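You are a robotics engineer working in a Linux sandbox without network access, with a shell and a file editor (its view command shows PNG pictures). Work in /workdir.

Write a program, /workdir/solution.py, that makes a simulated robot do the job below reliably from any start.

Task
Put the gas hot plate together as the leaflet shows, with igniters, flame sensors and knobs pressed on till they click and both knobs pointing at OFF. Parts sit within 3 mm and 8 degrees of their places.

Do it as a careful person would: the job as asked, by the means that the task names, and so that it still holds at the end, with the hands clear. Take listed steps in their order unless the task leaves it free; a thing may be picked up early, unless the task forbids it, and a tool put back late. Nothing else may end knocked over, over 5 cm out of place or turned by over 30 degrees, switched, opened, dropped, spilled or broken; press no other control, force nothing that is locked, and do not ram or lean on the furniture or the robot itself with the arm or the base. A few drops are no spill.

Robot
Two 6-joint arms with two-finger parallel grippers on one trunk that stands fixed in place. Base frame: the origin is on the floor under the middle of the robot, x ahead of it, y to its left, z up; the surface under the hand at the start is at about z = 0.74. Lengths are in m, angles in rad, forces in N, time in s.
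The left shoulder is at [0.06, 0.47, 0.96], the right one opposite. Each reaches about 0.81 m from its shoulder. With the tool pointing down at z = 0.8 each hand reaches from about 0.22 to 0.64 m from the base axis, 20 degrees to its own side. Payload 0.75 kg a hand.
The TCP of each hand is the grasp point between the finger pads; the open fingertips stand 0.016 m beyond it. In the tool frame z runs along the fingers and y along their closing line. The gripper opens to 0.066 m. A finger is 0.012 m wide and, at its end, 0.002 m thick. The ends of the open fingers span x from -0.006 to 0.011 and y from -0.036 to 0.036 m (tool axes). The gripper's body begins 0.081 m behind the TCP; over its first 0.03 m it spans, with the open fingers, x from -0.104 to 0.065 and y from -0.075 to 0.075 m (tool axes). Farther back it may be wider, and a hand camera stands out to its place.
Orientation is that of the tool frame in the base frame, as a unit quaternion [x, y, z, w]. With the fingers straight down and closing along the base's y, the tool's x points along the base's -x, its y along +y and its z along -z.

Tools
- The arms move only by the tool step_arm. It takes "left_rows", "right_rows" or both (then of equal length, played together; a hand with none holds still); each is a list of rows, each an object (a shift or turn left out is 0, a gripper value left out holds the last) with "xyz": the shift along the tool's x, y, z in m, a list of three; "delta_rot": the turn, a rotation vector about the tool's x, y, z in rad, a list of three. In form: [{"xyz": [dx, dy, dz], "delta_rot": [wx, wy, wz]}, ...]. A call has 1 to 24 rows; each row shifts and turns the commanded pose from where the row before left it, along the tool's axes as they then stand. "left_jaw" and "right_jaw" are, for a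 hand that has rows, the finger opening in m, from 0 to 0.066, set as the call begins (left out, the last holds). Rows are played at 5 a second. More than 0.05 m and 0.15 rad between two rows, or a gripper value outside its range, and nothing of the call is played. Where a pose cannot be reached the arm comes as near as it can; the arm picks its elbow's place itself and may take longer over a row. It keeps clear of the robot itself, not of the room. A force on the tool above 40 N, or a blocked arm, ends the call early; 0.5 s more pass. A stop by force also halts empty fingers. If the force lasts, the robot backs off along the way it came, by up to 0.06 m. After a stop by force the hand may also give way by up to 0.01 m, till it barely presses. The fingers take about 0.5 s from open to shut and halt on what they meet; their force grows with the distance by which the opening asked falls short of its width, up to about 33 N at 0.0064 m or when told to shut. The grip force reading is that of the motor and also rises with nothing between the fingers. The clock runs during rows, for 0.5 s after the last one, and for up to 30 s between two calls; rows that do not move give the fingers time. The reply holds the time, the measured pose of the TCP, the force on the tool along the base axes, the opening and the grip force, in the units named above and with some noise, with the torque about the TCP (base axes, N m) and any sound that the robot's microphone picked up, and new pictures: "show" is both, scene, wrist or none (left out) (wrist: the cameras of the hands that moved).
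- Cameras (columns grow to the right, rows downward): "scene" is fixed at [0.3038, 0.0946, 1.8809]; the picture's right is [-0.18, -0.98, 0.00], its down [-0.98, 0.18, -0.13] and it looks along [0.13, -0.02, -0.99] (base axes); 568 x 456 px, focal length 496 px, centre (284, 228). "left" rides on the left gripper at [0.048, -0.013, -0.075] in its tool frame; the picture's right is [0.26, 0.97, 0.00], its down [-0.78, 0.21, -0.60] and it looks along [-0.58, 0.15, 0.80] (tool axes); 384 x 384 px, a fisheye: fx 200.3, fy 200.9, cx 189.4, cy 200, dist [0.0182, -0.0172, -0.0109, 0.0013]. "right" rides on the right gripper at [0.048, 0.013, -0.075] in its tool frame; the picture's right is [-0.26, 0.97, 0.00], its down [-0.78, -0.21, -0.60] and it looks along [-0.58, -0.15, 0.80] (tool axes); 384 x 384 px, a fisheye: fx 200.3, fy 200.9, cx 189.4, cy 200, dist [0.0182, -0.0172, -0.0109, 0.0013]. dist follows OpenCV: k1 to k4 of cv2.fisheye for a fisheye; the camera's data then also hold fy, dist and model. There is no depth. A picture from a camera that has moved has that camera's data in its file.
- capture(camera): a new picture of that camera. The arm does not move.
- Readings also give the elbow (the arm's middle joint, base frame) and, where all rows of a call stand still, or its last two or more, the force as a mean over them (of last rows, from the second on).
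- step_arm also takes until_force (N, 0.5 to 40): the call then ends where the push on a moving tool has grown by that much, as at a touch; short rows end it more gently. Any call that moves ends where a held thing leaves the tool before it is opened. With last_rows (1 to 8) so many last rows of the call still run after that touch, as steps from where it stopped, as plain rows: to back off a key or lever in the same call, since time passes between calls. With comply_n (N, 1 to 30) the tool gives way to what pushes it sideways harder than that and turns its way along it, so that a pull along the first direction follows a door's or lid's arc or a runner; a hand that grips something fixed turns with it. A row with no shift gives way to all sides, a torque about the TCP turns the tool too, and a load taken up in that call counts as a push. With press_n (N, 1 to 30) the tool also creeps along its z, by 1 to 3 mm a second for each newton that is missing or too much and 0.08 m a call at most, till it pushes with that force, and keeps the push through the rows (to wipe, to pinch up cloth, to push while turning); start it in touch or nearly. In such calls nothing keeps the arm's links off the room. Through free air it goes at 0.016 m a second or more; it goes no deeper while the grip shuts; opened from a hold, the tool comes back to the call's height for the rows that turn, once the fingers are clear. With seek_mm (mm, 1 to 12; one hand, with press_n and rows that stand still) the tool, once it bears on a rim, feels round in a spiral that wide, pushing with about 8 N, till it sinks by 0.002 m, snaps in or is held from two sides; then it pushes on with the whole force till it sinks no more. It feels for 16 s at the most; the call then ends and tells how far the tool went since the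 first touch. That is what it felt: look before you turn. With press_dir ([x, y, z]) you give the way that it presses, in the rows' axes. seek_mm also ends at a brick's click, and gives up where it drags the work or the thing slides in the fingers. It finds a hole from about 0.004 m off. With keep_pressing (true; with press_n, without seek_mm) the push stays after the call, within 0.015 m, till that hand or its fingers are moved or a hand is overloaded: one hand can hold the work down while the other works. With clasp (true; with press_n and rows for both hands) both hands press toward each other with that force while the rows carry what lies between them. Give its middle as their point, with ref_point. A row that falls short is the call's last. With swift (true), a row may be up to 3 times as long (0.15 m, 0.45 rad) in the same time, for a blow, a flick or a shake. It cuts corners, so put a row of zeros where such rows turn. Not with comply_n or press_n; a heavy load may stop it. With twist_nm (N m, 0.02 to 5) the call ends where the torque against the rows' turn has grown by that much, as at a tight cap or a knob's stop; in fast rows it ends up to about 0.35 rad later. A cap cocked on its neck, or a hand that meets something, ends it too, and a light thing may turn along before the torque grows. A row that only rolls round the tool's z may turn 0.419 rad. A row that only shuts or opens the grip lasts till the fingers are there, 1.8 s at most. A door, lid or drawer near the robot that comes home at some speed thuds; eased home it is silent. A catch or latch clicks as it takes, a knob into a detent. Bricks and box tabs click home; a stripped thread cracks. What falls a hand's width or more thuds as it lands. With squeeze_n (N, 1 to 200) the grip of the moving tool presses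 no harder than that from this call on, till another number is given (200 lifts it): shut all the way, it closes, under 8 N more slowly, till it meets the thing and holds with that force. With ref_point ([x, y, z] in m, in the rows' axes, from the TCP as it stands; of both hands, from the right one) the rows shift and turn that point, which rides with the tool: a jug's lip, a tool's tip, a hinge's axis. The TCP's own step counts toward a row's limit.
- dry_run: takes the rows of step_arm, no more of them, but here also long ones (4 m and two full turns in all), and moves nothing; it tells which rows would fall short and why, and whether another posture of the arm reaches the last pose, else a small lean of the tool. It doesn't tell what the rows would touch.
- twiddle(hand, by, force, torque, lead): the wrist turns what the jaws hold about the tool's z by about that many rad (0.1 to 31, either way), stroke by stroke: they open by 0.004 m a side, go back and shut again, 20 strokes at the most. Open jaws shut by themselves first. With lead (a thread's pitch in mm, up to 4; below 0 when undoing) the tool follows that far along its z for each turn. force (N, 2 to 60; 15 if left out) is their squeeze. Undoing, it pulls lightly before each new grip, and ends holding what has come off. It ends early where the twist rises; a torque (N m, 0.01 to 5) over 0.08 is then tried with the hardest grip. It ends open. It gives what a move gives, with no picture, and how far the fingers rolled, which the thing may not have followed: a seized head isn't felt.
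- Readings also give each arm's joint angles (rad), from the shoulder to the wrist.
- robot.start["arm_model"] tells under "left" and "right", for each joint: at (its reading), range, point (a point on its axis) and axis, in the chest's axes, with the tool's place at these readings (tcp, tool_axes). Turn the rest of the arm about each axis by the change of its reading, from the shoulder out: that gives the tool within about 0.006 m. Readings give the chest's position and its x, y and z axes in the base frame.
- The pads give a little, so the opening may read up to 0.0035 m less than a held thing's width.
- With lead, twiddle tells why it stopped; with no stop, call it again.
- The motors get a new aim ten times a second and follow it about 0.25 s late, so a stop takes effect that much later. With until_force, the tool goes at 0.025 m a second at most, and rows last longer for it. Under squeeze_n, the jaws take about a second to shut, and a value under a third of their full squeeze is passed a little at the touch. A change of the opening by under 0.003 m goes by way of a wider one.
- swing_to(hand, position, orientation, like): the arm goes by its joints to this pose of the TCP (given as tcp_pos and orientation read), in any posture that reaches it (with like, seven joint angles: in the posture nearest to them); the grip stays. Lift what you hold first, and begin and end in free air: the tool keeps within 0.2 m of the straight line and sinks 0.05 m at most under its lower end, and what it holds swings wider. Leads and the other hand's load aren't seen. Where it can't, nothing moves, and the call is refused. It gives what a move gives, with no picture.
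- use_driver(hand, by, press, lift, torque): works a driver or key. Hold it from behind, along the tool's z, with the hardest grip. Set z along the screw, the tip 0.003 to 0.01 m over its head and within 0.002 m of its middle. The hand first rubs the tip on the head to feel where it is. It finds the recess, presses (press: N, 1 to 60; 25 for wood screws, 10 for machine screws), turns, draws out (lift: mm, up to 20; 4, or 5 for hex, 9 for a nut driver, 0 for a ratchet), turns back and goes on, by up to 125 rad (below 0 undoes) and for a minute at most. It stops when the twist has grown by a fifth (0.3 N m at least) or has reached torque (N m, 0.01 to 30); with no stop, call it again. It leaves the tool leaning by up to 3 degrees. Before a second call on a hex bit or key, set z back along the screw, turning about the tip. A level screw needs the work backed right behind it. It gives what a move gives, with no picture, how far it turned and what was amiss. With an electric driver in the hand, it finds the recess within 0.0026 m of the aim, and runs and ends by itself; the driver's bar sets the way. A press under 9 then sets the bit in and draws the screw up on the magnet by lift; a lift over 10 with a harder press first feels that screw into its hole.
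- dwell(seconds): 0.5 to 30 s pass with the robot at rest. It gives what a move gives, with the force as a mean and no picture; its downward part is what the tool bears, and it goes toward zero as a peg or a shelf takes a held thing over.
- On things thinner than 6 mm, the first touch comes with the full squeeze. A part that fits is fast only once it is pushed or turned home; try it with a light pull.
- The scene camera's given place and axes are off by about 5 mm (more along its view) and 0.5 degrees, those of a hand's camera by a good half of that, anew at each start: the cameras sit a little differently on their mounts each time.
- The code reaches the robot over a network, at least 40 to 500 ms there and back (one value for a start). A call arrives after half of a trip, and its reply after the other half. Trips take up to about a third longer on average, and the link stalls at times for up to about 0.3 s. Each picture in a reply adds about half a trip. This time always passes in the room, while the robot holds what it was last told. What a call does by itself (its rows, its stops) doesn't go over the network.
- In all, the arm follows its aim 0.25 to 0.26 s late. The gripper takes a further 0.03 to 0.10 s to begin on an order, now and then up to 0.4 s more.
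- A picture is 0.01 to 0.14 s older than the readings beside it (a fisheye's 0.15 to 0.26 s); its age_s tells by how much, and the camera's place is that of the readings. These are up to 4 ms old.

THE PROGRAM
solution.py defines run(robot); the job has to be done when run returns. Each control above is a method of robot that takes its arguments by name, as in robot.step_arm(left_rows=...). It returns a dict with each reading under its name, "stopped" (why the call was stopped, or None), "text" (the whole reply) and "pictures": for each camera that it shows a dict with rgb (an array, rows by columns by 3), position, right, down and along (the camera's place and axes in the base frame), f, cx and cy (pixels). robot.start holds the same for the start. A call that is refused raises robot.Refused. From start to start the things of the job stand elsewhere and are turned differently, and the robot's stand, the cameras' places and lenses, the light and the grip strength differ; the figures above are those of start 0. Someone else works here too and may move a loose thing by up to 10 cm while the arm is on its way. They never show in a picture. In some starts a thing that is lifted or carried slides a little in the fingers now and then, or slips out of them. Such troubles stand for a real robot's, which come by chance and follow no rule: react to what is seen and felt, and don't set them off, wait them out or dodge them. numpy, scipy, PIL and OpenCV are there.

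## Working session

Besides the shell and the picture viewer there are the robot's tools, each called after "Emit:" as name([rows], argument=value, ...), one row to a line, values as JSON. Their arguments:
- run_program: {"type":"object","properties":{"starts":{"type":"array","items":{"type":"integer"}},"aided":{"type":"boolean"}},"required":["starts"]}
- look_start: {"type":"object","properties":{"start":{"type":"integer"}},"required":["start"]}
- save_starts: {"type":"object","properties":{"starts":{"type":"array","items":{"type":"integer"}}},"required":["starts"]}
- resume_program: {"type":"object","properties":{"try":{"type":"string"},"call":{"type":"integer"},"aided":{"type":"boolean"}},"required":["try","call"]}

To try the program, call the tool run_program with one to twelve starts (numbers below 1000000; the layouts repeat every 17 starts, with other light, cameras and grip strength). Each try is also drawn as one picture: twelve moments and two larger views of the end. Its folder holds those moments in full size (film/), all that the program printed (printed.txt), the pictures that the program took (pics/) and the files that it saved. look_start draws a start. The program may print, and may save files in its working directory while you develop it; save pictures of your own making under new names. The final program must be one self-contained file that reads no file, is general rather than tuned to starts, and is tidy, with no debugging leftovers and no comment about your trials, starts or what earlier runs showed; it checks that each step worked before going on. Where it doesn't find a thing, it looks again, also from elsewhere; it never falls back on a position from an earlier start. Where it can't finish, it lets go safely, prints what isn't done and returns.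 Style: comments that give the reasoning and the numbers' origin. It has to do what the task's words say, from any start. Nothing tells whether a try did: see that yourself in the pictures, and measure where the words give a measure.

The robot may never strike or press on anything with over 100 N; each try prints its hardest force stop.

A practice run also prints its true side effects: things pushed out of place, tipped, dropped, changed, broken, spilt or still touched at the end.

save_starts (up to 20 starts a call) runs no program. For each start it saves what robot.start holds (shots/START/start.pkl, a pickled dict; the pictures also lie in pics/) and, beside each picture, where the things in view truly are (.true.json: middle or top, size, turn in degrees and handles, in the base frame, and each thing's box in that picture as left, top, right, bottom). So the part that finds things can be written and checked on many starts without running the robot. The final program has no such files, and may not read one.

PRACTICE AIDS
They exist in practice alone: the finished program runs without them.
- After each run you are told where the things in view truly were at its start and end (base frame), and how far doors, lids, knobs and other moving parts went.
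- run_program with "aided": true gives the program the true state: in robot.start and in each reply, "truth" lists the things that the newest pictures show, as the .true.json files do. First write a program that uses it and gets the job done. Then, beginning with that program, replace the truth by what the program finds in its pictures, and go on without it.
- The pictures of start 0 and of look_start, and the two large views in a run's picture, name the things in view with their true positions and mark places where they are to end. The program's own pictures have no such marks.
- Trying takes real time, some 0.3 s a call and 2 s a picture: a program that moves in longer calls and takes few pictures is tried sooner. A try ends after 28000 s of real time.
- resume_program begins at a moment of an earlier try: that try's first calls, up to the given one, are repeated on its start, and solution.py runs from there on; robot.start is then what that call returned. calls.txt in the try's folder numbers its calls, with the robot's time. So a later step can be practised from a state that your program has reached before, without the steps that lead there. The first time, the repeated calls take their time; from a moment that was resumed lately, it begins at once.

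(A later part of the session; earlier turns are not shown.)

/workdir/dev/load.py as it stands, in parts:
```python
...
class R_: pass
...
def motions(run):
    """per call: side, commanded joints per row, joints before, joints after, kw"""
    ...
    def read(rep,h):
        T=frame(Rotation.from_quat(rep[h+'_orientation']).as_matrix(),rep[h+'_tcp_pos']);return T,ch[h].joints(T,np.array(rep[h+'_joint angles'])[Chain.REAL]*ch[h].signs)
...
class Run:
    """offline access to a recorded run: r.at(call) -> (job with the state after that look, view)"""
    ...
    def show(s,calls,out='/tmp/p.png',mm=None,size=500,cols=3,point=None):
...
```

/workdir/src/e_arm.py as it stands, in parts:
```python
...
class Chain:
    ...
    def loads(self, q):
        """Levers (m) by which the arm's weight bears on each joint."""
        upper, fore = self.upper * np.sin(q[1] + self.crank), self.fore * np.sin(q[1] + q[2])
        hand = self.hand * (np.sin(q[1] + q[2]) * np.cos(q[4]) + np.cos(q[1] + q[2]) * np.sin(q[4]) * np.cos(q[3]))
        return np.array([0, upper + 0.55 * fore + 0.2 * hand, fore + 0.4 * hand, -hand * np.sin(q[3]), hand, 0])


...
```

```bash
cd /workdir && sed -n 85,175p src/e_arm*; head -90 runs/031_start110/trace.txt | cut -c1-220
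```

```text
        self.q = self.chain.joints(self.read, coarse)
        self.jaw = reply[self.side + '_gripper_width']

    def slack(self, q):
        return self.errors[:6] + np.r_[0, self.errors[18:20], 0, 0, 0] * self.chain.loads(q)

    def pose_at(self, q):
        pose = about(self.errors[6:12], self.chain.shoulder) @ self.chain.pose(q + self.slack(q))
        return moved(pose, self.errors[20:])

    def joints_for(self, pose, near=None):
        pose = inv(about(self.errors[6:12], self.chain.shoulder)) @ moved(pose, -self.errors[20:])
        q = self.chain.joints(pose, near)
        return q - self.slack(q)

    @property
    def pose(self):
        return self.pose_at(self.q)

    @property
    def holds(self):
        """Whether the shut fingers have anything between them; the ring's wall reads 1.8 mm."""
        return self.jaw > 0.8 * MM

    @property
    def mount(self):
        return moved(self.nominal_mount, self.errors[12:18])

    def lag(self, q):
        forward, back = self.LAG[::2] + self.LAG[1::2] * self.chain.loads(q) + self.learned
        return np.where(self.way > 0, forward, back)

    def rows_to(self, aim):
        """Rows that take the commanded pose there, within a row's 0.05 m and 0.15 rad."""
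        begin, change = self.aim, between(self.aim, aim)
        count = int(max(norm(change[:3]) / 0.048, norm(change[3:]) / 0.145)) + 1
        rows = []
        for k in range(1, count + 1):
            last, self.aim = self.aim, moved(begin, change * k / count)
            step = inv(last) @ self.aim
            rows.append({'xyz': pos(step).tolist(), 'delta_rot': rvec(step).tolist()})
        return rows

    def play(self, rows, jaw=None, picture=False, **options):
        """Plays rows and tells whether all of them ran."""
        if jaw is not None:
            options[self.side + '_jaw'] = float(np.clip(jaw, 0, JAW_OPEN))
        for first in range(0, len(rows), 24):
            show = 'wrist' if picture and first + 24 >= len(rows) else 'none'
            options[self.side + '_rows'] = rows[first:first + 24]
            self.note(self.robot.step_arm(show=show, **options))
            for sound in re.findall('snap|click|pop', self.reply.get('heard', '')):
                self.clicked = sound != 'pop'
            if self.reply['stopped'] or 'out of reach' in self.reply['text']:
                # The rows no longer tell where the command stands; it is near the reading.
                self.aim, self.adrift = self.read, True
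                return False
        return True

    def swing(self, q):
        """Goes to these joints in free air. Unlike rows, this sets the command outright."""
        aim = self.chain.pose(q - self.lag(q))
        like = np.insert(q * self.chain.signs, 2, 0).tolist()
        try:
            self.note(self.robot.swing_to(hand=self.side, position=pos(aim).tolist(), like=like,
                                          orientation=Rotation.from_matrix(aim[:3, :3]).as_quat().tolist()))
        except self.robot.Refused:
            return
        self.adrift = bool(self.reply['stopped'])
        self.aim = self.read if self.adrift else aim

    def follow(self, path, rest=0, **options):
        """Goes through joint positions, one for each row, and rests for some rows."""
        rows, last = [], self.q
        for q in path:
            self.way = np.where(np.abs(q - last) > 0.0005, np.sign(q - last), self.way)
            rows += self.rows_to(self.chain.pose(q - self.lag(q)))
            last = q
        done = self.play(rows + [STILL] * rest, **options)
        if done and rest:
            miss = np.clip(self.q - last, -0.015, 0.015)
            self.learned = (self.learned + miss * (0.45 + 0.25 * np.outer([1, -1], self.way))).clip(-0.025, 0.025)
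        return done

    def line(self, poses, step=0.03, begin=None):
        """Joint positions along straight lines through poses."""
        path = [self.q if begin is None else begin]
        for pose in poses:
            here = self.pose_at(path[-1])
            change = between(here, pose)
            count = int(max(norm(change[:3]) / step, norm(change[3:]) / (4 * step))) + 1
0 locate True 0.75 0.73 [501.4  68.1  14.4 446.6  67.4  13.3]
2 === mount igniter 95 cpu 1 clock 
2 SURVEY
2 OVERLOOK
3 locate True 0.94 0.86 [500.4  67.5  15.6 445.6  66.3  15.3]
4   travel left True [ 0.7 -1.2 -0.2]
5   travel left True [ 0.4  2.2 -2.1]
6   travel left True [ 1.5 -1.5  1.6]
7   travel left True [ 0.7 -0.3 -0.5]
8   travel left True [-3.2 -0.6  0.7]
9   travel left True [1.3 0.1 0.3]
9   look@4 0.92 - 
9   look@5 0.87 0.71 
9   look@6 0.77 0.72 
9   look@7 - 0.82 
9   look@8 - 0.88 
9   look@9 0.80 0.79 
10   travel left True [1.8 3.  0.2]
11   travel right True [-1.9 -0.3 -0.5]
12   travel right True [-0.  -0.5 -1.2]
13   travel right True [0.1 1.3 0.5]
14   travel right True [ 0.4 -0.1  0.5]
15   travel right True [ 1.3  1.  -0.6]
16   travel right True [0.8 0.5 0.4]
16   look@11 0.90 0.61 
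16   look@12 0.80 0.64 
16   look@13 0.84 0.63 
16   look@14 0.69 0.79 
16   look@15 - 0.92 
16   look@16 0.86 0.75 
16 found l head[-110 -160   11]0 p ring[-90 280  12]4 p ring[ -89 -281    9]1 grate[ 96 320  29]0 grate[  80 -286   28]0 e head[-142  144   11]0 ll cap[-173   10   -1]22 knob[ -44 -401   12]0 ge cap[-111  -77    9]2 knob
16 route igniter left tilt 90 17.3 [-15.   5.  62.] q [-1.   0.5  2.  -0.   0.7  2.1]
17   travel right True [-1.8  0.4 -1.7]
19   travel left True [-0.  -0.5  0.6]
19   look@19 - 0.93 
19   spot igniter q0.89 m12 lean 90 [-0.8 -0.7 -0.9 -0.  -0.  -1.9]
24   ease 5 True [-0.1 -1.2  0.1]
24   look@24 - - 
26   ease 2 True [ 0.5 -1.7  1.6]
28   look@28 - - grip [-0.7  0.4  1.3 -0.5  0.1  2.2] n1 q0.54 w8.1
31   travel left True [ 0.7 -1.3 -0.6]
31   look@31 0.46 - grip [-0.8  0.5  1.1 -0.5 -0.   2.2] n2 q0.71 w8.1 miss [ 1.3 -1.6 25.8 -0.4 -0.9  0. ]
35   ease 4 True [-0.1  0.  -0.5]
35   look@35 0.66 - grip [-0.8  0.4  0.9 -0.4 -0.   2.4] n3 q0.69 w8.1 miss [-0.6 -0.2  8.2  0.   0.2 -0. ]
37   land True [-0.1  1.   1.3]
39   look@39 0.74 - 
39 route igniter left tilt 10 0.0  q [-0.8  0.7  1.3 -0.   1.  -0.1]
41   travel left True [-2.4  2.6 -0.9]
41   look@41 0.87 - 
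41   spot igniter q0.32 m-10 lean 90 [-14.8  -4.2   3.5   1.1  89.9  -0.3]
41   MISHAP it is not where it was
42 CIRCLE [0.4 0.1 0.8] 4
43   travel left True [-0.9  0.4  0. ]
43   look@43 0.85 0.77 
44   travel left True [ 0.3  0.8 -0.2]
44   look@44 0.91 0.82 
45   travel left True [0.1 0.  3.2]
45   look@45 0.89 - 
46   travel left True [-0.3  1.2 -3.5]
46   look@46 0.89 0.90 
46 found l head[-111 -160   11]0 p ring[-90 280  12]4 p ring[ -89 -281    9]1 grate[ 96 320  29]0 grate[  80 -286   28]0 e head[-142  144   11]0 ll cap[-173   10   -1]22 knob[ -45 -401   12]0 ge cap[-111  -77    9]2 knob
46 route igniter left tilt 0 0.4  q [-1.1  0.8  1.3  0.   1.  -1.2]
47   travel left True [ 1.4 -5.3  6.7]
47   look@47 0.58 0.93 
47   spot igniter q0.80 m10 lean 0 [ 1.6  0.3 -0.  -0.   0.2  0. ]
49   ease 2 True [-0.1  0.5  0.3]
49   look@49 - 0.94 
53   ease 4 True [ 0.6  0.5 -0.5]
55   look@55 - 0.85 grip [ 0.8  0.4 -0.7  0.9  1.3  0.2] n1 q0.74 w8.5
56   travel left True [-2.4 -1.  -1.2]
56   look@56 0.95 - grip [ 0.7  0.4 -0.8  1.   2.   0.2] n2 q0.71 w8.5 miss [-4.2 -1.3 27.8  0.7  0.9  0. ]
59   ease 3 True [ 0.4  0.2 -0.8]
59   look@59 0.95 - grip [ 0.7  0.4 -0.9  1.   2.2  0.2] n3 q0.71 w8.5 miss [ 0.6 -0.3 11.6 -0.   0.2  0. ]
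60   ! heard: snap
61   land True [ 0.4 -0.1 -0.2]
63   look@63 0.92 - 
63   judge igniter 1 1 0.80 [ 0.6 -0.2  0.   0.   0.1  0. ]
63 === mount igniter -95 cpu 46 clock 187.2
63 route igniter right tilt 45 3.0  q [0.7 0.7 1.6 1.1 0.7 1.3]
64   travel left True [ 0.5  0.5 -0.6]
65   travel right True [-2.1 -3.2 -0.3]
65   look@65 0.89 0.80 
65   spot igniter q0.45 m-2 lean 0 [  2.8  -9.4  -5.7 -89.9  -2.1  -0.1]
65   MISHAP it is not where it was
66 CIRCLE [ 0.4 -0.   0.8] 4
68   travel right True [-0.  -1.2 -0.8]
68   look@68 0.84 0.83 
69   travel right True [-1.2  2.2 -0.7]
69   look@69 0.91 0.80 
70   travel right True [ 1.4 -1.1  1.4]
```

```bash
cd /workdir && export OMP_NUM_THREADS=1 OPENBLAS_NUM_THREADS=1 && cat > /tmp/a.py <<'E'
exec(open('/workdir/dev/load.py').read())
r=Run('031_start110')
print(sorted(r.looks)[:40])
r.show([39,41,43,44,45,46],mm=45,size=420,cols=3,point=np.array([0.431,0.065,0.828]))
E
python3 /tmp/a.py
```

```text
[4, 5, 6, 7, 8, 9, 11, 12, 13, 14, 15, 16, 19, 24, 28, 31, 35, 39, 41, 43, 44, 45, 46, 47, 49, 55, 56, 59, 63, 65, 68, 69, 70, 71, 73, 74, 75, 76, 79, 80]
```

View /tmp/p.png

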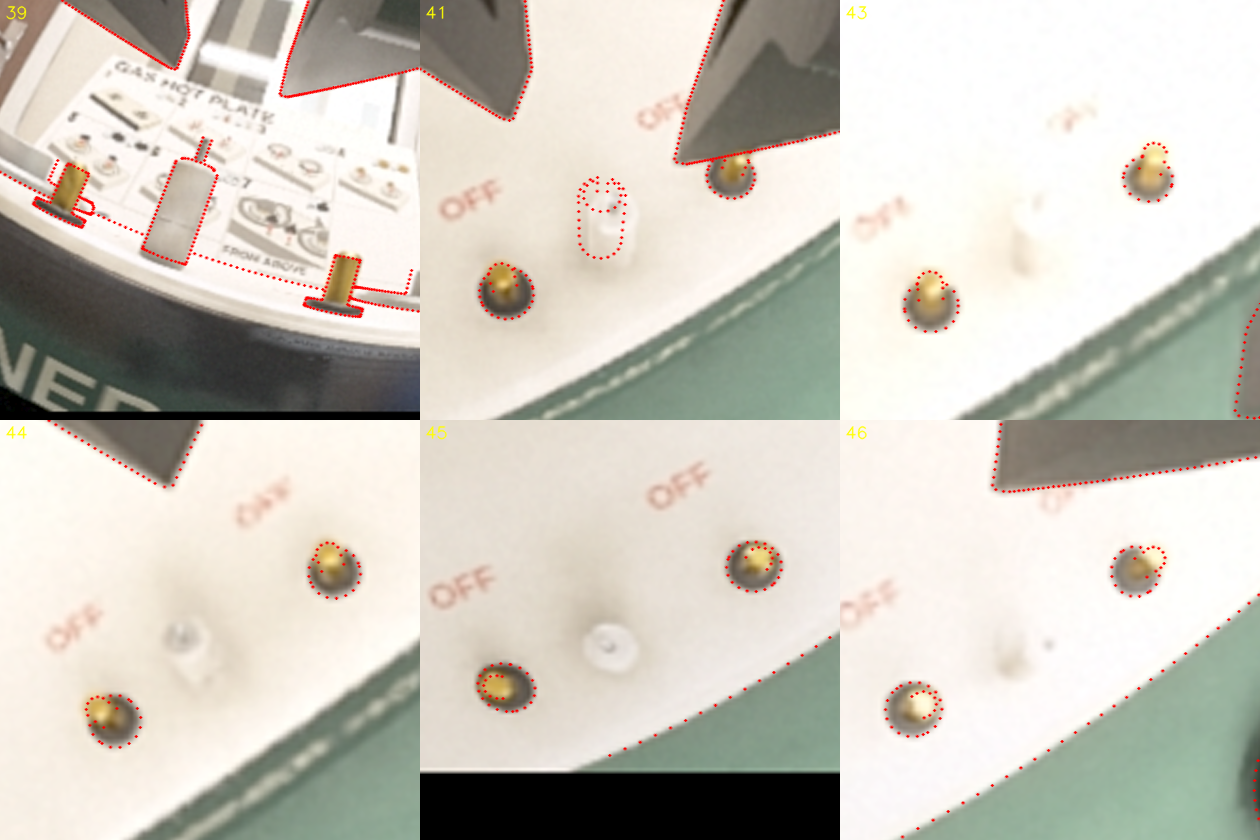

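```bash
cd /workdir && sed -n 90,260p runs/031_start110/trace.txt | grep -v "travel\|look@\| ease" | sed 's/found.*knob[^i]*/found … /' | cut -c1-170 | head -70
```

```text
71 found … iter[ 67 -62  67]90
71 route igniter None None inf  
71   MISHAP no hold reaches it
72 CIRCLE [0.5 0.  0.8] 4
76 found … 
76 SURVEY
76 OVERLOOK
78 locate True 0.93 0.91 [501.3  66.    8.8 446.5  65.4   8.6]
91 found … iter[-25 107  66]90
91 route igniter left tilt 45 3.8  q [-0.4  0.5  1.9 -1.2  0.8 -1.1]
93   spot igniter q0.38 m-8 lean 90 [ 0.1  0.2  0.   0.1  0.  -2.4]
101   MISHAP the fingers missed it
102 route igniter left tilt 50 4.5  q [-0.4  0.5  1.9 -1.   0.7 -1.3]
103   spot igniter q0.54 m1 lean 0 [ 2.  18.  -3.9 88.9  0.3  0. ]
103 route igniter left tilt 35 1.1  q [-0.5  0.4  1.9 -0.9  0.6  1.5]
105   spot igniter q0.38 m-14 lean 90 [-1.9 13.4  5.3 89.6 -5.2  0. ]
105   MISHAP it is not where it was
106 CIRCLE [0.4 0.2 0.8] 4
110 found … 
110 SURVEY
110 OVERLOOK
112 locate True 0.94 0.91 [500.4  66.3  10.1 445.6  65.7  10. ]
125 found … iter[ 98 105  66]90
125 route igniter None None inf  
125   MISHAP no hold reaches it
126 CIRCLE [0.5 0.2 0.8] 4
130 found … iter[ 36 101  76]0
130 route igniter left tilt 30 1.7  q [-0.8  0.6  1.6  0.6  0.8 -1.5]
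132   spot igniter q0.87 m9 lean 2 [-1.  -4.7  3.1  1.3 -0.8 -0. ]
143   ! heard: pop
153   land True [ 0.8 -0.7  1.7]
154   ! the left tool went since the first touch: [0.0003, 0.0003, -0.0009] heard: snap stopped in row 2 (left hand): it sank and bears again, or is held from two sides; 
154   seek 10 [ 2.  -1.  -0.6]
156   judge igniter 1 1 0.74 [ 1.3 -0.3  0.1 -0.1  0.1  0. ]
156 === mount flame sensor 95 cpu 145 clock 508.1
156 route flame sensor left tilt 10 0.1  q [-0.   0.4  2.1 -0.2  0.5  0.6]
159   spot flame sensor q0.67 m5 lean 0 [ 0.5 -0.9 -0.7  0.1  0.  -0. ]
174   land True [0.5 0.1 0.5]
175   ! the left tool went since the first touch: [0.0004, -0.0003, -0.0008] heard: snap stopped in row 2 (left hand): it sank and bears again, or is held from two sides;
175   seek 10 [ 1.3 -0.5 -1.9]
177   judge flame sensor 1 1 0.82 [ 0.3 -0.2 -0.  -0.  -0.1  0. ]
177 === mount flame sensor -95 cpu 147 clock 546.1
177 route flame sensor right tilt 30 0.8  q [ 0.1  0.5  1.9  0.9  0.5 -1.8]
181   spot flame sensor q0.73 m9 lean 0 [-0.2  1.   0.1  0.   0.1 -0. ]
196   land True [ 1.2 -0.4  3.4]
```

```bash
cd /workdir && awk '/=== mount grate -95/{f=1} f' runs/031_start115/trace.txt | cut -c1-170 | head -150
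```

```text
285 === mount grate -95 cpu 69 clock 683.5
285 route grate right tilt 25 0.3  q [ 0.1  0.9  1.1  0.4  0.9 -1.1]
286   travel left True [-2.7 -0.3  0.5]
287   travel right True [ 2.1  1.9 -1.5]
287   look@287 - - 
287   spot grate q0.78 m167 lean 1 [-0.8  0.8 -0.8  0.4 -0.3 -0. ]
292   ease 5 True [0.9 0.9 2.5]
292   look@292 - - 
296   ease 4 True [ 2.  -0.5  1.3]
298   look@298 - - grip [ 1.6 -0.   0.9 -0.2  0.4 -0.1] n1 q0.77 w5.6
299   travel right True [ 1.   0.9 -5.9]
299   look@299 0.87 0.84 grip [ 1.6 -0.   1.  -0.2  0.4 -0.1] n2 q0.71 w5.6 miss [ 1.4  1.4 28.   0.3  0.4  0.4]
304   ease 5 True [-1.9 -0.1 -6.9]
304   look@304 0.81 0.83 grip [ 1.6 -0.1  1.1 -0.1  0.4 -0.1] n3 q0.59 w5.6 miss [-3.3 -0.6  9.1 -0.5  1.   0.2]
309   ease 5 True [1.4 1.3 2.7]
309   look@309 0.73 0.81 grip [ 1.6 -0.1  1.1 -0.1  0.6 -0.1] n4 q0.68 w5.6 miss [ 1.   1.1 19.3 -0.1  0.3 -0.1]
314   ease 5 True [0.7 2.  4. ]
314   look@314 0.74 0.82 grip [ 1.6 -0.1  1.2 -0.1  0.6 -0.1] n5 q0.66 w5.6 miss [ 0.6  1.7 20.5 -0.   0.2 -0. ]
318   ease 4 True [2.  0.2 3.5]
320   look@320 0.72 0.83 
320   judge grate 1 0 0.73 0.72 [ 2.4  0.3 -0.6 -0.1 -0.  -0.1]
320 CIRCLE [ 0.6 -0.1  0.8] 2
321   travel right True [3.5 1.  2.4]
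321   look@321 0.72 - 
322   travel right True [-0.   0.4  1.9]
322   look@322 0.68 - 
322   judge grate 1 0 0.73 0.73 [ 2.6  0.3 -0.6 -0.1 -0.  -0.2]
322   MISHAP it does not sit right
323 route grate right tilt 25 0.1  q [ 0.6  0.8  0.9  0.1  1.  -0.3]
324   travel right True [ 4.3 -1.6 -8. ]
324   look@324 0.76 0.86 
324   spot grate q0.68 m91 lean 0 [-0.3 -0.4  0.  -0.   0.1  0.1]
329   ease 5 True [1.3 0.9 3.5]
329   look@329 0.71 - 
333   ease 4 True [2.2 1.4 1.6]
335   look@335 0.71 0.83 grip [ 3.8 -0.  -0.1  0.4 -0.1  0.1] n1 q0.66 w5.6 miss [ 0.5  0.  17.9 -0.6  0.4 -0.1]
336   travel right True [ 0.6 -1.7 -8.9]
336   look@336 0.74 0.85 grip [ 3.6 -0.1 -0.1  0.4  0.2  0.1] n2 q0.67 w5.6 miss [-0.1 -2.5 24.7 -0.7  0.8 -0.2]
341   ease 5 True [ 0.6  1.4 -7.6]
341   look@341 0.72 0.81 grip [ 3.5 -0.1  0.2  0.4  0.4  0.1] n3 q0.54 w5.6 miss [ 0.2  1.3  8.6 -0.3  0.4  0.2]
346   ease 5 True [-0.2  0.3 -2.8]
346   look@346 0.79 0.83 grip [ 3.6 -0.1  0.2  0.5  0.4  0.1] n4 q0.56 w5.6 miss [-1.1 -0.2 13.6 -0.4  0.5  0.2]
350   ease 4 True [ 1.6  1.3 -1. ]
352   look@352 0.76 0.87 
352   judge grate 1 0 0.69 0.68 [ 1.9  1.3 -0.6  0.  -0.1 -0.1]
352 CIRCLE [ 0.6 -0.1  0.8] 2
353   travel right True [3.5 1.2 2.3]
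353   look@353 0.72 - 
354   travel right True [2.5 1.5 1.7]
354   look@354 0.74 - 
354   judge grate 1 0 0.72 0.70 [ 2.   1.3 -0.7 -0.  -0.2 -0.3]
354   MISHAP it does not sit right
355 route grate right tilt 25 0.1  q [ 0.6  0.8  0.9  0.1  0.9 -0.3]
356   travel right True [ 5.1 -1.2 -8.3]
356   look@356 0.76 0.84 
356   spot grate q0.64 m70 lean 0 [-0.2 -0.1  0.1 -0.   0.3  0.2]
360   ease 4 True [-0.1  0.5 -0.6]
360   look@360 0.76 - 
364   ease 4 True [-0.8  1.  -1.9]
366   look@366 0.71 0.83 grip [ 0.3  0.  -2.1  0.1 -0.2  0.6] n1 q0.71 w5.6 miss [ 3.1  0.3 19.4 -0.2  0.6 -0.6]
367   travel right True [ 3.3 -0.2 -5.6]
367   look@367 0.72 0.84 grip [ 0.4  0.  -2.2  0.  -0.4  0.7] n2 q0.72 w5.6 miss [ 2.9 -0.5 28.3 -0.   0.4 -0.2]
372   ease 5 True [-0.3  1.  -6.4]
372   look@372 0.73 0.84 grip [ 0.3  0.  -2.   0.1 -0.3  0.5] n3 q0.64 w5.6 miss [-0.9  0.5 10.  -0.6  0.5  0.2]
376   ease 4 True [3.6 1.9 5.9]
376   MISHAP it caught on a rim
378   travel right True [  5.2  -2.3 -11.8]
378   look@378 0.72 0.84 grip [ 0.1 -0.  -2.2  0.   0.   0.5] n4 q0.43 w5.6 miss [ 3.8 -2.6 22.1 -0.2  1.2 -0.3]
383   ease 5 True [-0.6  0.4 -8.1]
383   look@383 0.76 0.83 grip [-0.1  0.  -2.4 -0.   0.5  0.5] n5 q0.49 w5.6 miss [-0.9  0.1  8.5 -0.4  0.9 -0.2]
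387   ease 4 True [0.9 1.9 3.5]
387   MISHAP it caught on a rim
389   travel right True [  2.3  -1.5 -12.8]
389   look@389 0.74 0.83 grip [ 0.3 -0.  -2.  -0.1  1.9  0.4] n6 q0.72 w5.6 miss [ 0.5 -2.6 19.4 -1.   2.2 -0.3]
394   ease 5 True [-1.8 -0.5 -8.5]
394   look@394 0.77 0.86 grip [ 0.1 -0.  -1.7  0.   2.2  0.3] n7 q0.60 w5.6 miss [-2.8 -1.   7.3 -0.7  1.   0.1]
398   ease 4 True [ 0.   0.1 -0. ]
398   look@398 0.73 0.83 grip [ 0.2 -0.  -1.8  0.1  1.9  0.3] n8 q0.67 w5.6 miss [-0.3 -0.2 16.8 -0.2  0.3  0. ]
402   ease 4 True [2.6 1.  3.3]
404   look@404 0.72 0.83 
404   judge grate 1 0 0.66 0.66 [ 2.7  1.3 -0.4 -0.2 -0.3  0. ]
404 CIRCLE [ 0.6 -0.1  0.8] 2
405   travel right True [2.4 0.8 1. ]
405   look@405 0.73 - 
406   travel right True [ 0.2 -0.9  0.6]
406   look@406 0.66 - 
406   judge grate 1 0 0.71 0.71 [ 3.   1.3 -0.5 -0.1 -0.2  0.2]
406   MISHAP it does not sit right
407 route grate right tilt 25 0.2  q [ 0.6  0.8  0.9  0.1  1.  -0.3]
408   travel right True [  4.6  -3.  -10.5]
408   look@408 0.74 0.87 
408   spot grate q0.65 m71 lean 0 [-0.4 -0.4  0.1  0.   0.2  0.2]
413   ease 5 True [1.4 0.7 0.8]
413   look@413 0.71 - 
417   ease 4 True [ 1.5 -0.5 -0.6]
419   look@419 0.71 0.82 grip [ 0.5 -0.  -1.7  0.1 -0.2  0.1] n1 q0.70 w5.6 miss [ 2.6 -0.4 17.  -0.3  0.4  0.5]
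420   travel right True [ 1.7 -1.  -5.7]
420   look@420 0.72 0.84 grip [ 0.5 -0.  -1.8 -0.  -0.2  0.3] n2 q0.74 w5.6 miss [ 1.5 -1.7 28.3 -0.1  0.4 -0.5]
425   ease 5 True [-0.4  0.5 -7.1]
425   look@425 0.79 0.83 grip [ 0.4 -0.1 -1.6  0.1  0.1  0.2] n3 q0.63 w5.6 miss [-1.1  0.4  9.1 -0.6  0.6  0.1]
429   ease 4 True [1.4 0.4 2.4]
431   look@431 0.71 0.85 
431   judge grate 1 0 0.67 0.65 [ 1.8  0.6 -0.2 -0.2 -0.2 -0.5]
431 CIRCLE [ 0.6 -0.1  0.8] 2
432   travel right True [3.8 0.3 0.3]
432   look@432 0.74 - 
433   travel right True [ 0.8  0.8 -0.4]
433   look@433 0.70 - 
433   judge grate 1 0 0.69 0.69 [ 2.   0.6 -0.5 -0.1 -0.2 -0.5]
433   MISHAP it does not sit right
434 route grate right tilt 25 0.1  q [ 0.6  0.8  0.9  0.1  0.9 -0.3]
435   travel right True [  3.2  -1.  -12.4]
435   look@435 0.72 0.87 
435   spot grate q0.68 m87 lean 0 [-0.2 -0.1  0.  -0.   0.2  0.2]
440   ease 5 True [2.5 1.  7.2]
440   look@440 0.71 - 
444   ease 4 True [1.8 0.4 3.8]
444   MISHAP the fingers met something
445 route grate right tilt 30 0.3  q [ 0.6  0.8  1.1  0.1  0.8 -0.3]
446   travel right True [ 3.9  0.8 -1.2]
446   look@446 0.68 0.84 
446   spot grate q0.69 m102 lean 0 [ 0.1  0.2 -0.2  0.1 -0.2 -0.1]
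449   ease 3 True [ 0.2 -0.7  0. ]
449   look@449 0.70 0.87 
453   ease 4 True [0.7 0.4 0.7]
455   look@455 0.82 0.81 grip [1.4 0.  0.2 0.1 0.1 0.1] n1 q0.61 w5.6 miss [-2.9 -0.2 14.1 -0.8  1.1 -0.4]
456   ! stopped in row 7 (right hand): the held thing left the tool; the commanded pose is now the measured one
456   travel right False [ 3.2 -2.7 -0.5]
456   MISHAP the way was cut short
457 CIRCLE [ 0.6 -0.1  0.9] 4
460   travel right True [ 0.2  0.4 -1.8]
460   look@460 0.73 - 
461   travel right True [-1.4  1.7 -4.6]
461   look@461 0.71 0.85 
462   travel right True [ 0.5 -1.2 -3.7]
462   look@462 0.73 - 
463   travel right True [-0.8  0.4 -1.4]
463   look@463 0.67 - 
463 found knob[-176  387    6]35 knob[-138 -401   19]33
463 SURVEY
463 OVERLOOK
464   travel right True [-0.1 -1.3  0.9]
465 locate True 0.73 0.93 [610.8  13.2   5.3 555.9  11.7   3.9]
466   travel left True [-1.1 -1.   3.4]
467   travel left True [-1.1  0.5  1.5]
468   travel left True [-0.1 -1.3  1.4]
469   travel left True [-1.  -0.2  1.1]
470   travel left True [-2.6  1.2  1.4]
471   travel left True [-0.7  1.8  0.1]
471   look@466 0.63 0.67 
```

```bash
cd /workdir && export OMP_NUM_THREADS=1 OPENBLAS_NUM_THREADS=1 && cat > /tmp/a.py <<'E'
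exec(open('/workdir/dev/load.py').read())
np.set_printoptions(precision=1,suppress=True,linewidth=200)
for i,h,C,q0,q1,rep,ch in motions('031_start115'):
    if 286<=i<=352:
        print(i,len(C)-1,'cmd move',(C[-1]-C[0])[:5]*1e3,'moved',(q1-q0)[:5]*1e3,'lag',(q1-C[-1])[:5]*1e3,'F',rep[h+'_wrist_force'], 'loads',ch.loads(q1)[1:3]*1e3)
E
python3 /tmp/a.py
```

```text
286 18 cmd move [  924.5 -1151.4  1154.5   119.1   486.4] moved [  932.  -1189.1  1143.8   111.3   486. ] lag [ 6.5 12.7  4.  -5.6 -3.1] F [4.9, 2.0, 1.5] loads [ 88.  298.4]
287 21 cmd move [  447.   1255.6 -1030.9   372.6  -516.2] moved [  415.4  1250.9 -1058.6   369.4  -488.4] lag [ -6.1  37.8 -33.9  -7.   18.7] F [2.7, -0.2, 1.9] loads [425.2 310.2]
288 6 cmd move [ -7.3  33.   48.4  42.7 -77. ] moved [ -1.4  36.2  43.6  34.4 -71.9] lag [ -0.2  41.  -38.8 -15.3  23.8] F [-0.3, 0.0, 1.6] loads [426.6 302. ]
289 3 cmd move [ -6.1  10.  -32.6   5.2  39.2] moved [-7.3  5.6 -8.6 12.7 19. ] lag [ -1.4  36.5 -14.8  -7.9   3.6] F [-7.5, 0.1, 1.3] loads [427.1 301.2]
290 3 cmd move [  5.7 -55.   32.6 -17.1 -40.7] moved [ -1.1 -11.2  13.3  -7.8 -24.5] lag [ -8.2  80.4 -34.1   1.5  19.8] F [9.9, 0.6, -1.8] loads [426.1 302.6]
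291 3 cmd move [  0.5   4.4 -20.7  17.8  29.3] moved [ 0.6  0.6 -8.   9.8 21.6] lag [ -8.1  76.6 -21.4  -6.5  12.1] F [0.5, 0.2, -1.8] loads [426.1 302.4]
292 1 cmd move [0. 0. 0. 0. 0.] moved [-0.1 -1.   0.7  1.3 -1.3] lag [ -8.2  75.5 -20.7  -5.2  10.7] F [1.0, -0.8, -2.4] loads [426.  302.6]
293 5 cmd move [  1.1  69.4  19.5   5.4 -50.8] moved [  0.8  33.9   8.3   3.7 -37.4] lag [ -8.5  40.1 -32.   -6.9  24.1] F [-2.6, 0.3, 1.0] loads [428.5 297.5]
294 3 cmd move [ -7.1   9.1 -30.8 -15.4  36.2] moved [ -2.9   9.8 -23.2 -10.9  26.1] lag [ -4.2  40.8 -24.4  -2.4  14. ] F [-8.2, -0.3, -0.7] loads [430.3 298. ]
295 3 cmd move [  7.9 -54.3  30.8  16.2 -38.6] moved [  3.1 -10.1  15.2  10.6 -29.6] lag [ -9.1  85.  -40.   -8.   23. ] F [8.7, 0.4, -1.1] loads [429.5 299.4]
296 3 cmd move [ -6.4   8.7 -30.2 -11.4  35.3] moved [  0.1  -0.6  -7.6 -10.4  18.9] lag [ -2.6  75.7 -17.4  -7.    6.6] F [-1.5, -0.3, -2.2] loads [429.4 299.5]
297 3 cmd move [0. 0. 0. 0. 0.] moved [-0.  -0.7 -4.3 -2.2  7. ] lag [ -2.6  75.  -21.7  -9.3  13.6] F [1.0, 0.5, 0.7] loads [429.6 299.8]
298 6 cmd move [  0.1 -37.9 -24.7 -19.7  55.3] moved [ -0.9 -19.4 -16.4 -12.1  48.9] lag [ -3.6  93.5 -13.4  -1.7   7.2] F [-1.2, 0.2, -5.2] loads [428.1 302.6]
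299 14 cmd move [ 514.5   29.4 -197.7 -272.8   49.7] moved [ 506.3  -16.2 -221.8 -266.2   68.9] lag [-11.9  47.8 -37.5   4.8  26.3] F [1.9, 0.5, -0.7] loads [440.5 330.7]
300 4 cmd move [  2.9  16.6  23.1  -5.8 -30.6] moved [  0.   18.1  20.7   0.3 -30.2] lag [-14.8  49.3 -39.8  10.9  26.7] F [2.1, 0.8, -0.9] loads [442.1 328.5]
301 3 cmd move [  2.8 -52.7  14.7  -6.8 -17.2] moved [  0.9  -3.1  17.2  -3.7 -13.4] lag [-16.7  99.  -37.4  14.1  30.5] F [5.0, 3.3, -5.8] loads [441.2 327.7]
302 4 cmd move [ 2.1  0.  -0.  -4.4 -2.9] moved [ 3.2 -7.2  5.4 -8.9 -8.6] lag [-15.7  91.8 -32.    9.5  24.8] F [9.8, 6.5, -3.8] loads [440.5 328.5]
303 3 cmd move [-0.1 -0.   0.   8.3 19.6] moved [ 0.3 -0.4  0.1  5.6 16.4] lag [-15.3  91.4 -31.9   6.8  21.6] F [0.7, 0.6, -6.7] loads [439.9 327.4]
304 1 cmd move [0. 0. 0. 0. 0.] moved [ 0.1 -0.8 -0.1 -0.1  0.9] lag [-15.2  90.6 -32.    6.7  22.6] F [1.1, -0.7, -6.2] loads [439.8 327.5]
305 3 cmd move [-11.    0.1  -1.   -5.7 -18.6] moved [-6.  -0.6 -3.6 -0.4 -3.7] lag [-10.2  89.9 -34.6  12.   37.4] F [2.6, 1.5, -3.9] loads [440.1 328.2]
306 3 cmd move [11.1 -0.   0.  -0.8 -3.3] moved [  6.   -2.8   6.8  -3.  -22.2] lag [-15.3  87.1 -27.8   9.8  18.5] F [9.8, 5.4, -3.5] loads [440.2 329.4]
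307 3 cmd move [ -8.1   9.7 -32.7   5.2  38.5] moved [ -3.3  -0.8 -30.3   2.8  42.7] lag [-10.4  76.6 -25.4   7.5  22.7] F [-2.5, -3.0, -5.3] loads [440.5 330. ]
308 3 cmd move [ 7.5 -0.2 12.7 -4.9 -8.3] moved [ 2.3  1.4  3.6 -1.8 -7. ] lag [-15.7  78.2 -34.4  10.6  24. ] F [6.0, 3.1, -2.6] loads [440.6 329.9]
309 1 cmd move [0. 0. 0. 0. 0.] moved [ 0.  -0.3  0.3  0.7 -0.1] lag [-15.7  77.9 -34.1  11.3  23.9] F [5.8, 1.8, -2.2] loads [440.6 329.9]
310 3 cmd move [-6.9  0.5 -2.8  6.   5. ] moved [ 0.3 -0.7  0.4 -0.9  0.9] lag [ -8.5  76.7 -31.    4.4  19.8] F [-2.2, -0.6, -3.4] loads [440.5 329.9]
311 3 cmd move [-0.9 -0.2  1.5  1.8 -0.8] moved [-0.2 -1.6  1.4  2.4 -0.1] lag [ -7.8  75.3 -31.    5.   20.5] F [3.0, 2.2, -2.1] loads [440.2 329.9]
312 3 cmd move [-0.7 -0.4  3.4  0.2 -7.2] moved [-1.5  0.1 -0.6  0.  -1.5] lag [ -8.7  75.8 -35.1   4.8  26.2] F [-1.0, -0.4, -4.1] loads [440.3 330.1]
313 3 cmd move [ 7.3  0.  -0.2  0.2 -1.6] moved [ 1.5 -1.1  1.4  3.2 -0.8] lag [-14.4  74.7 -33.5   7.8  27. ] F [2.8, 1.4, -3.8] loads [440.2 330.1]
314 1 cmd move [0. 0. 0. 0. 0.] moved [ 0.2 -0.3 -0.1 -0.1  0.4] lag [-14.2  74.4 -33.6   7.6  27.3] F [2.8, 1.2, -2.2] loads [440.1 330.1]
315 5 cmd move [ -0.7  49.6  48.    5.4 -64.7] moved [  0.7  26.1  24.4   6.  -56.8] lag [-12.8  50.9 -57.2   8.2  35.3] F [4.0, 0.7, 10.3] loads [443.1 328. ]
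316 3 cmd move [ -6.8 -46.7  -0.   -4.   -5.3] moved [ -0.3  -7.6  15.9  -4.2 -15.6] lag [ -6.3  90.  -41.3   8.   24.9] F [1.5, 2.5, -4.7] loads [441.9 328.1]
317 3 cmd move [-1.1 -0.   0.   3.6 10.1] moved [-2.1 -4.3  7.3  3.   0.7] lag [ -7.3  85.7 -34.    7.4  15.5] F [8.4, 6.1, -2.4] loads [441.  327.6]
318 3 cmd move [  0.1   8.3 -29.8  -2.3  25.5] moved [ -1.4  -0.2 -19.1  -0.6  29.5] lag [ -8.7  77.2 -23.4   9.1  19.5] F [-4.1, -1.9, -5.2] loads [441.2 328. ]
319 3 cmd move [0. 0. 0. 0. 0.] moved [ 1.4  0.1 -5.2 -7.2  1. ] lag [ -7.4  77.3 -28.6   1.9  20.5] F [4.7, 2.4, -0.9] loads [441.5 328.6]
320 7 cmd move [  0.8 -23.9 -87.  -14.   97.5] moved [ -2.6 -12.1 -96.1  -0.4 100.8] lag [-10.8  89.2 -37.6  15.6  23.7] F [-0.8, -0.4, -2.3] loads [442.1 333.2]
321 7 cmd move [  45.7  -70.9   78.  -112.1   88.3] moved [  40.6  -84.1   86.4 -113.2   72.4] lag [-15.9  76.1 -29.3  14.5   7.9] F [8.8, 5.9, -0.1] loads [424.9 327.6]
322 5 cmd move [ 1.3 -0.7  1.4  0.4  8.4] moved [ 3.3 -1.  -0.4 -2.3 18.3] lag [-14.   75.7 -31.1  11.8  17.8] F [0.7, 0.6, -2.1] loads [424.1 326.4]
323 7 cmd move [ -11.6   20.8 -134.8    9.3  115.1] moved [  -7.    -1.5 -133.1    5.2  118.5] lag [ -9.3  53.4 -29.4   7.8  21.1] F [-6.2, -3.5, -2.1] loads [424.6 327.9]
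324 8 cmd move [ -43.3  125.2   28.5  111.3 -179.2] moved [ -42.2  108.    24.1  108.7 -177.8] lag [ -8.2  36.2 -33.9   5.1  22.5] F [1.9, 0.6, 2.6] loads [444.4 331.1]
325 5 cmd move [  7.2  18.8  49.5   1.3 -61.1] moved [  0.7  26.9  32.5   8.4 -49. ] lag [-14.8  44.3 -50.9  12.3  34.7] F [2.6, 1.6, 2.3] loads [447.1 328.5]
326 3 cmd move [  4.4 -54.2  35.1  -5.4 -36.9] moved [  5.5 -22.4  58.2  -8.9 -53.6] lag [-13.6  76.1 -27.8   8.8  17.9] F [8.7, 6.6, -0.6] loads [443.5 328.2]
327 3 cmd move [  0.4 -10.5   1.    0.2  15.4] moved [  0.4 -10.4   3.7  -0.6   6.6] lag [-13.7  76.2 -25.1   8.    9.1] F [7.8, 4.4, -1.4] loads [442.1 328.6]
328 3 cmd move [  0.    1.5 -30.5  -0.7  15.9] moved [ -0.7   1.  -21.7   2.7  22.6] lag [-14.4  75.6 -16.3  11.4  15.8] F [-2.0, -0.5, -2.8] loads [442.7 329.4]
329 1 cmd move [0. 0. 0. 0. 0.] moved [ 0.3  1.2 -4.6 -0.3  3.4] lag [-14.2  76.9 -21.   11.1  19.1] F [0.7, -0.1, -2.3] loads [443.  329.5]
330 5 cmd move [  1.1  52.4  56.2   2.9 -64.1] moved [  0.3  14.   38.1   1.5 -60.2] lag [-15.   38.4 -39.1   9.6  23. ] F [1.9, 0.7, 2.8] loads [444.  327.6]
331 3 cmd move [  0.4   7.1 -26.8   0.2  24.3] moved [  0.2   8.6 -16.    4.1  21.5] lag [-15.1  39.9 -28.2  13.5  20.2] F [-7.6, -5.1, -0.3] loads [445.  326.9]
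332 3 cmd move [  0.5 -53.4  26.8   1.4 -26.6] moved [  0.3  -8.8  15.1  -2.1 -24.4] lag [-15.3  84.6 -39.9  10.   22.5] F [8.3, 5.6, -0.9] loads [444.2 327.9]
333 3 cmd move [  0.    6.9 -26.5  -1.1  22.4] moved [ 0.4  0.4 -3.1 -1.8  7. ] lag [-15.   78.1 -16.6   9.3   7. ] F [-0.1, -0.9, -2.5] loads [444.2 327.8]
334 3 cmd move [0. 0. 0. 0. 0.] moved [ 0.4 -2.  -5.7  1.6  7.5] lag [-14.6  76.1 -22.3  10.9  14.5] F [-2.0, -2.4, -4.2] loads [444.1 328.2]
335 6 cmd move [  0.3 -20.2 -57.2  -3.5  71.2] moved [  2.2  -0.6 -56.   -7.4  72.4] lag [-12.7  95.7 -21.1   7.   15.8] F [1.8, 1.7, -5.6] loads [444.8 329.5]
336 7 cmd move [-7.7 38.5  3.5  1.2  9.4] moved [-4.9 -9.6 -5.4  5.7 18.9] lag [ -9.9  47.6 -30.1  11.5  25.2] F [1.8, 2.5, -0.4] loads [443.5 329.7]
337 4 cmd move [  5.9  16.3  25.4   6.5 -36.6] moved [  2.2  17.6  19.4  -1.9 -36.1] lag [-13.6  48.9 -36.1   3.2  25.7] F [1.5, 1.5, -1.2] loads [445.4 328.3]
338 3 cmd move [  0.  -55.8  20.9   6.6 -23.4] moved [  0.7  -6.5  19.4   9.8 -22.6] lag [-12.9  98.2 -37.6   6.3  26.5] F [8.5, 5.2, -4.0] loads [444.4 328.5]
339 4 cmd move [-0.6 -0.   0.  -0.4 -0.8] moved [-0.4 -0.2  0.2  2.9 -2.1] lag [-12.7  98.  -37.4   9.7  25.2] F [4.5, 2.4, -4.9] loads [444.5 328.6]
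340 4 cmd move [-0.3  0.   0.  -0.6  0.7] moved [ 0.6 -2.6  3.4 -2.  -2.1] lag [-11.8  95.4 -34.    8.3  22.4] F [5.1, 3.4, -4.4] loads [444.1 328.7]
341 1 cmd move [0. 0. 0. 0. 0.] moved [ 0.  -0.2 -0.4 -0.   0.5] lag [-11.8  95.3 -34.4   8.3  22.9] F [8.3, 4.4, -3.4] loads [444.1 328.7]
342 4 cmd move [-4.7 -4.3  7.7  0.8 -4.7] moved [-4.1 -1.1 -0.1  4.   3.2] lag [-11.2  98.4 -42.2  11.5  30.8] F [7.2, 4.9, -3.6] loads [443.9 328.6]
343 3 cmd move [ 4.1 -0.   0.  -2.6 -5.2] moved [  0.9  -6.7  14.6  -3.9 -16.1] lag [-14.4  91.7 -27.6  10.1  20. ] F [9.4, 6.6, -3.5] loads [443.  328.9]
344 3 cmd move [ 1.2 -0.   0.   0.2 14.1] moved [ 1.8 -2.1  3.9 -1.9  4.3] lag [-13.8  89.6 -23.7   8.   10.2] F [9.1, 6.4, -3.7] loads [442.4 328.3]
345 3 cmd move [ -0.    0.  -11.3   1.    3. ] moved [ -0.7  -0.6 -15.2   5.1  19.7] lag [-14.5  89.  -27.6  12.1  26.9] F [-1.3, -1.8, -5.1] loads [442.5 328.8]
346 1 cmd move [0. 0. 0. 0. 0.] moved [ 1.   0.1 -2.  -3.1  0. ] lag [-13.5  89.2 -29.6   9.   26.9] F [-1.7, -1.0, -5.5] loads [442.7 329. ]
347 4 cmd move [  0.5  60.7  37.1   2.  -53.4] moved [  0.1  10.2  31.7   1.1 -54.2] lag [-13.9  38.7 -35.    8.   26.1] F [1.2, -0.3, 4.9] loads [443.5 327.8]
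348 3 cmd move [ -3.7   7.4 -27.4   1.6  20.5] moved [ 0.7  3.4 -8.  -2.4  6.9] lag [ -9.5  34.7 -15.6   4.   12.5] F [-8.9, -5.5, -0.8] loads [444.1 327.9]
349 3 cmd move [-1.   3.4 -7.6  3.2 15.2] moved [ -0.3   8.7 -19.7   0.9  23.3] lag [ -8.8  40.  -27.7   1.8  20.5] F [-7.9, -5.4, -2.0] loads [445.3 327.6]
350 3 cmd move [ -0.4 -57.1  35.    3.6 -35.8] moved [ -1.9  -8.4  20.6  10.1 -25.2] lag [-10.3  88.6 -42.1   8.3  31.1] F [9.1, 6.6, -2.5] loads [444.2 327.9]
351 3 cmd move [0. 0. 0. 0. 0.] moved [ 0.5 -5.2  4.1 -0.8 -2.9] lag [ -9.8  83.4 -37.9   7.5  28.2] F [7.7, 4.9, -0.5] loads [443.5 328.2]
352 8 cmd move [ -0.6 -18.5 -95.6  -8.1 103.3] moved [ -1.1 -15.7 -89.9  -5.4  98.6] lag [-10.3  86.2 -32.2  10.2  23.6] F [-0.4, -0.3, -3.1] loads [443.6 332.8]
```

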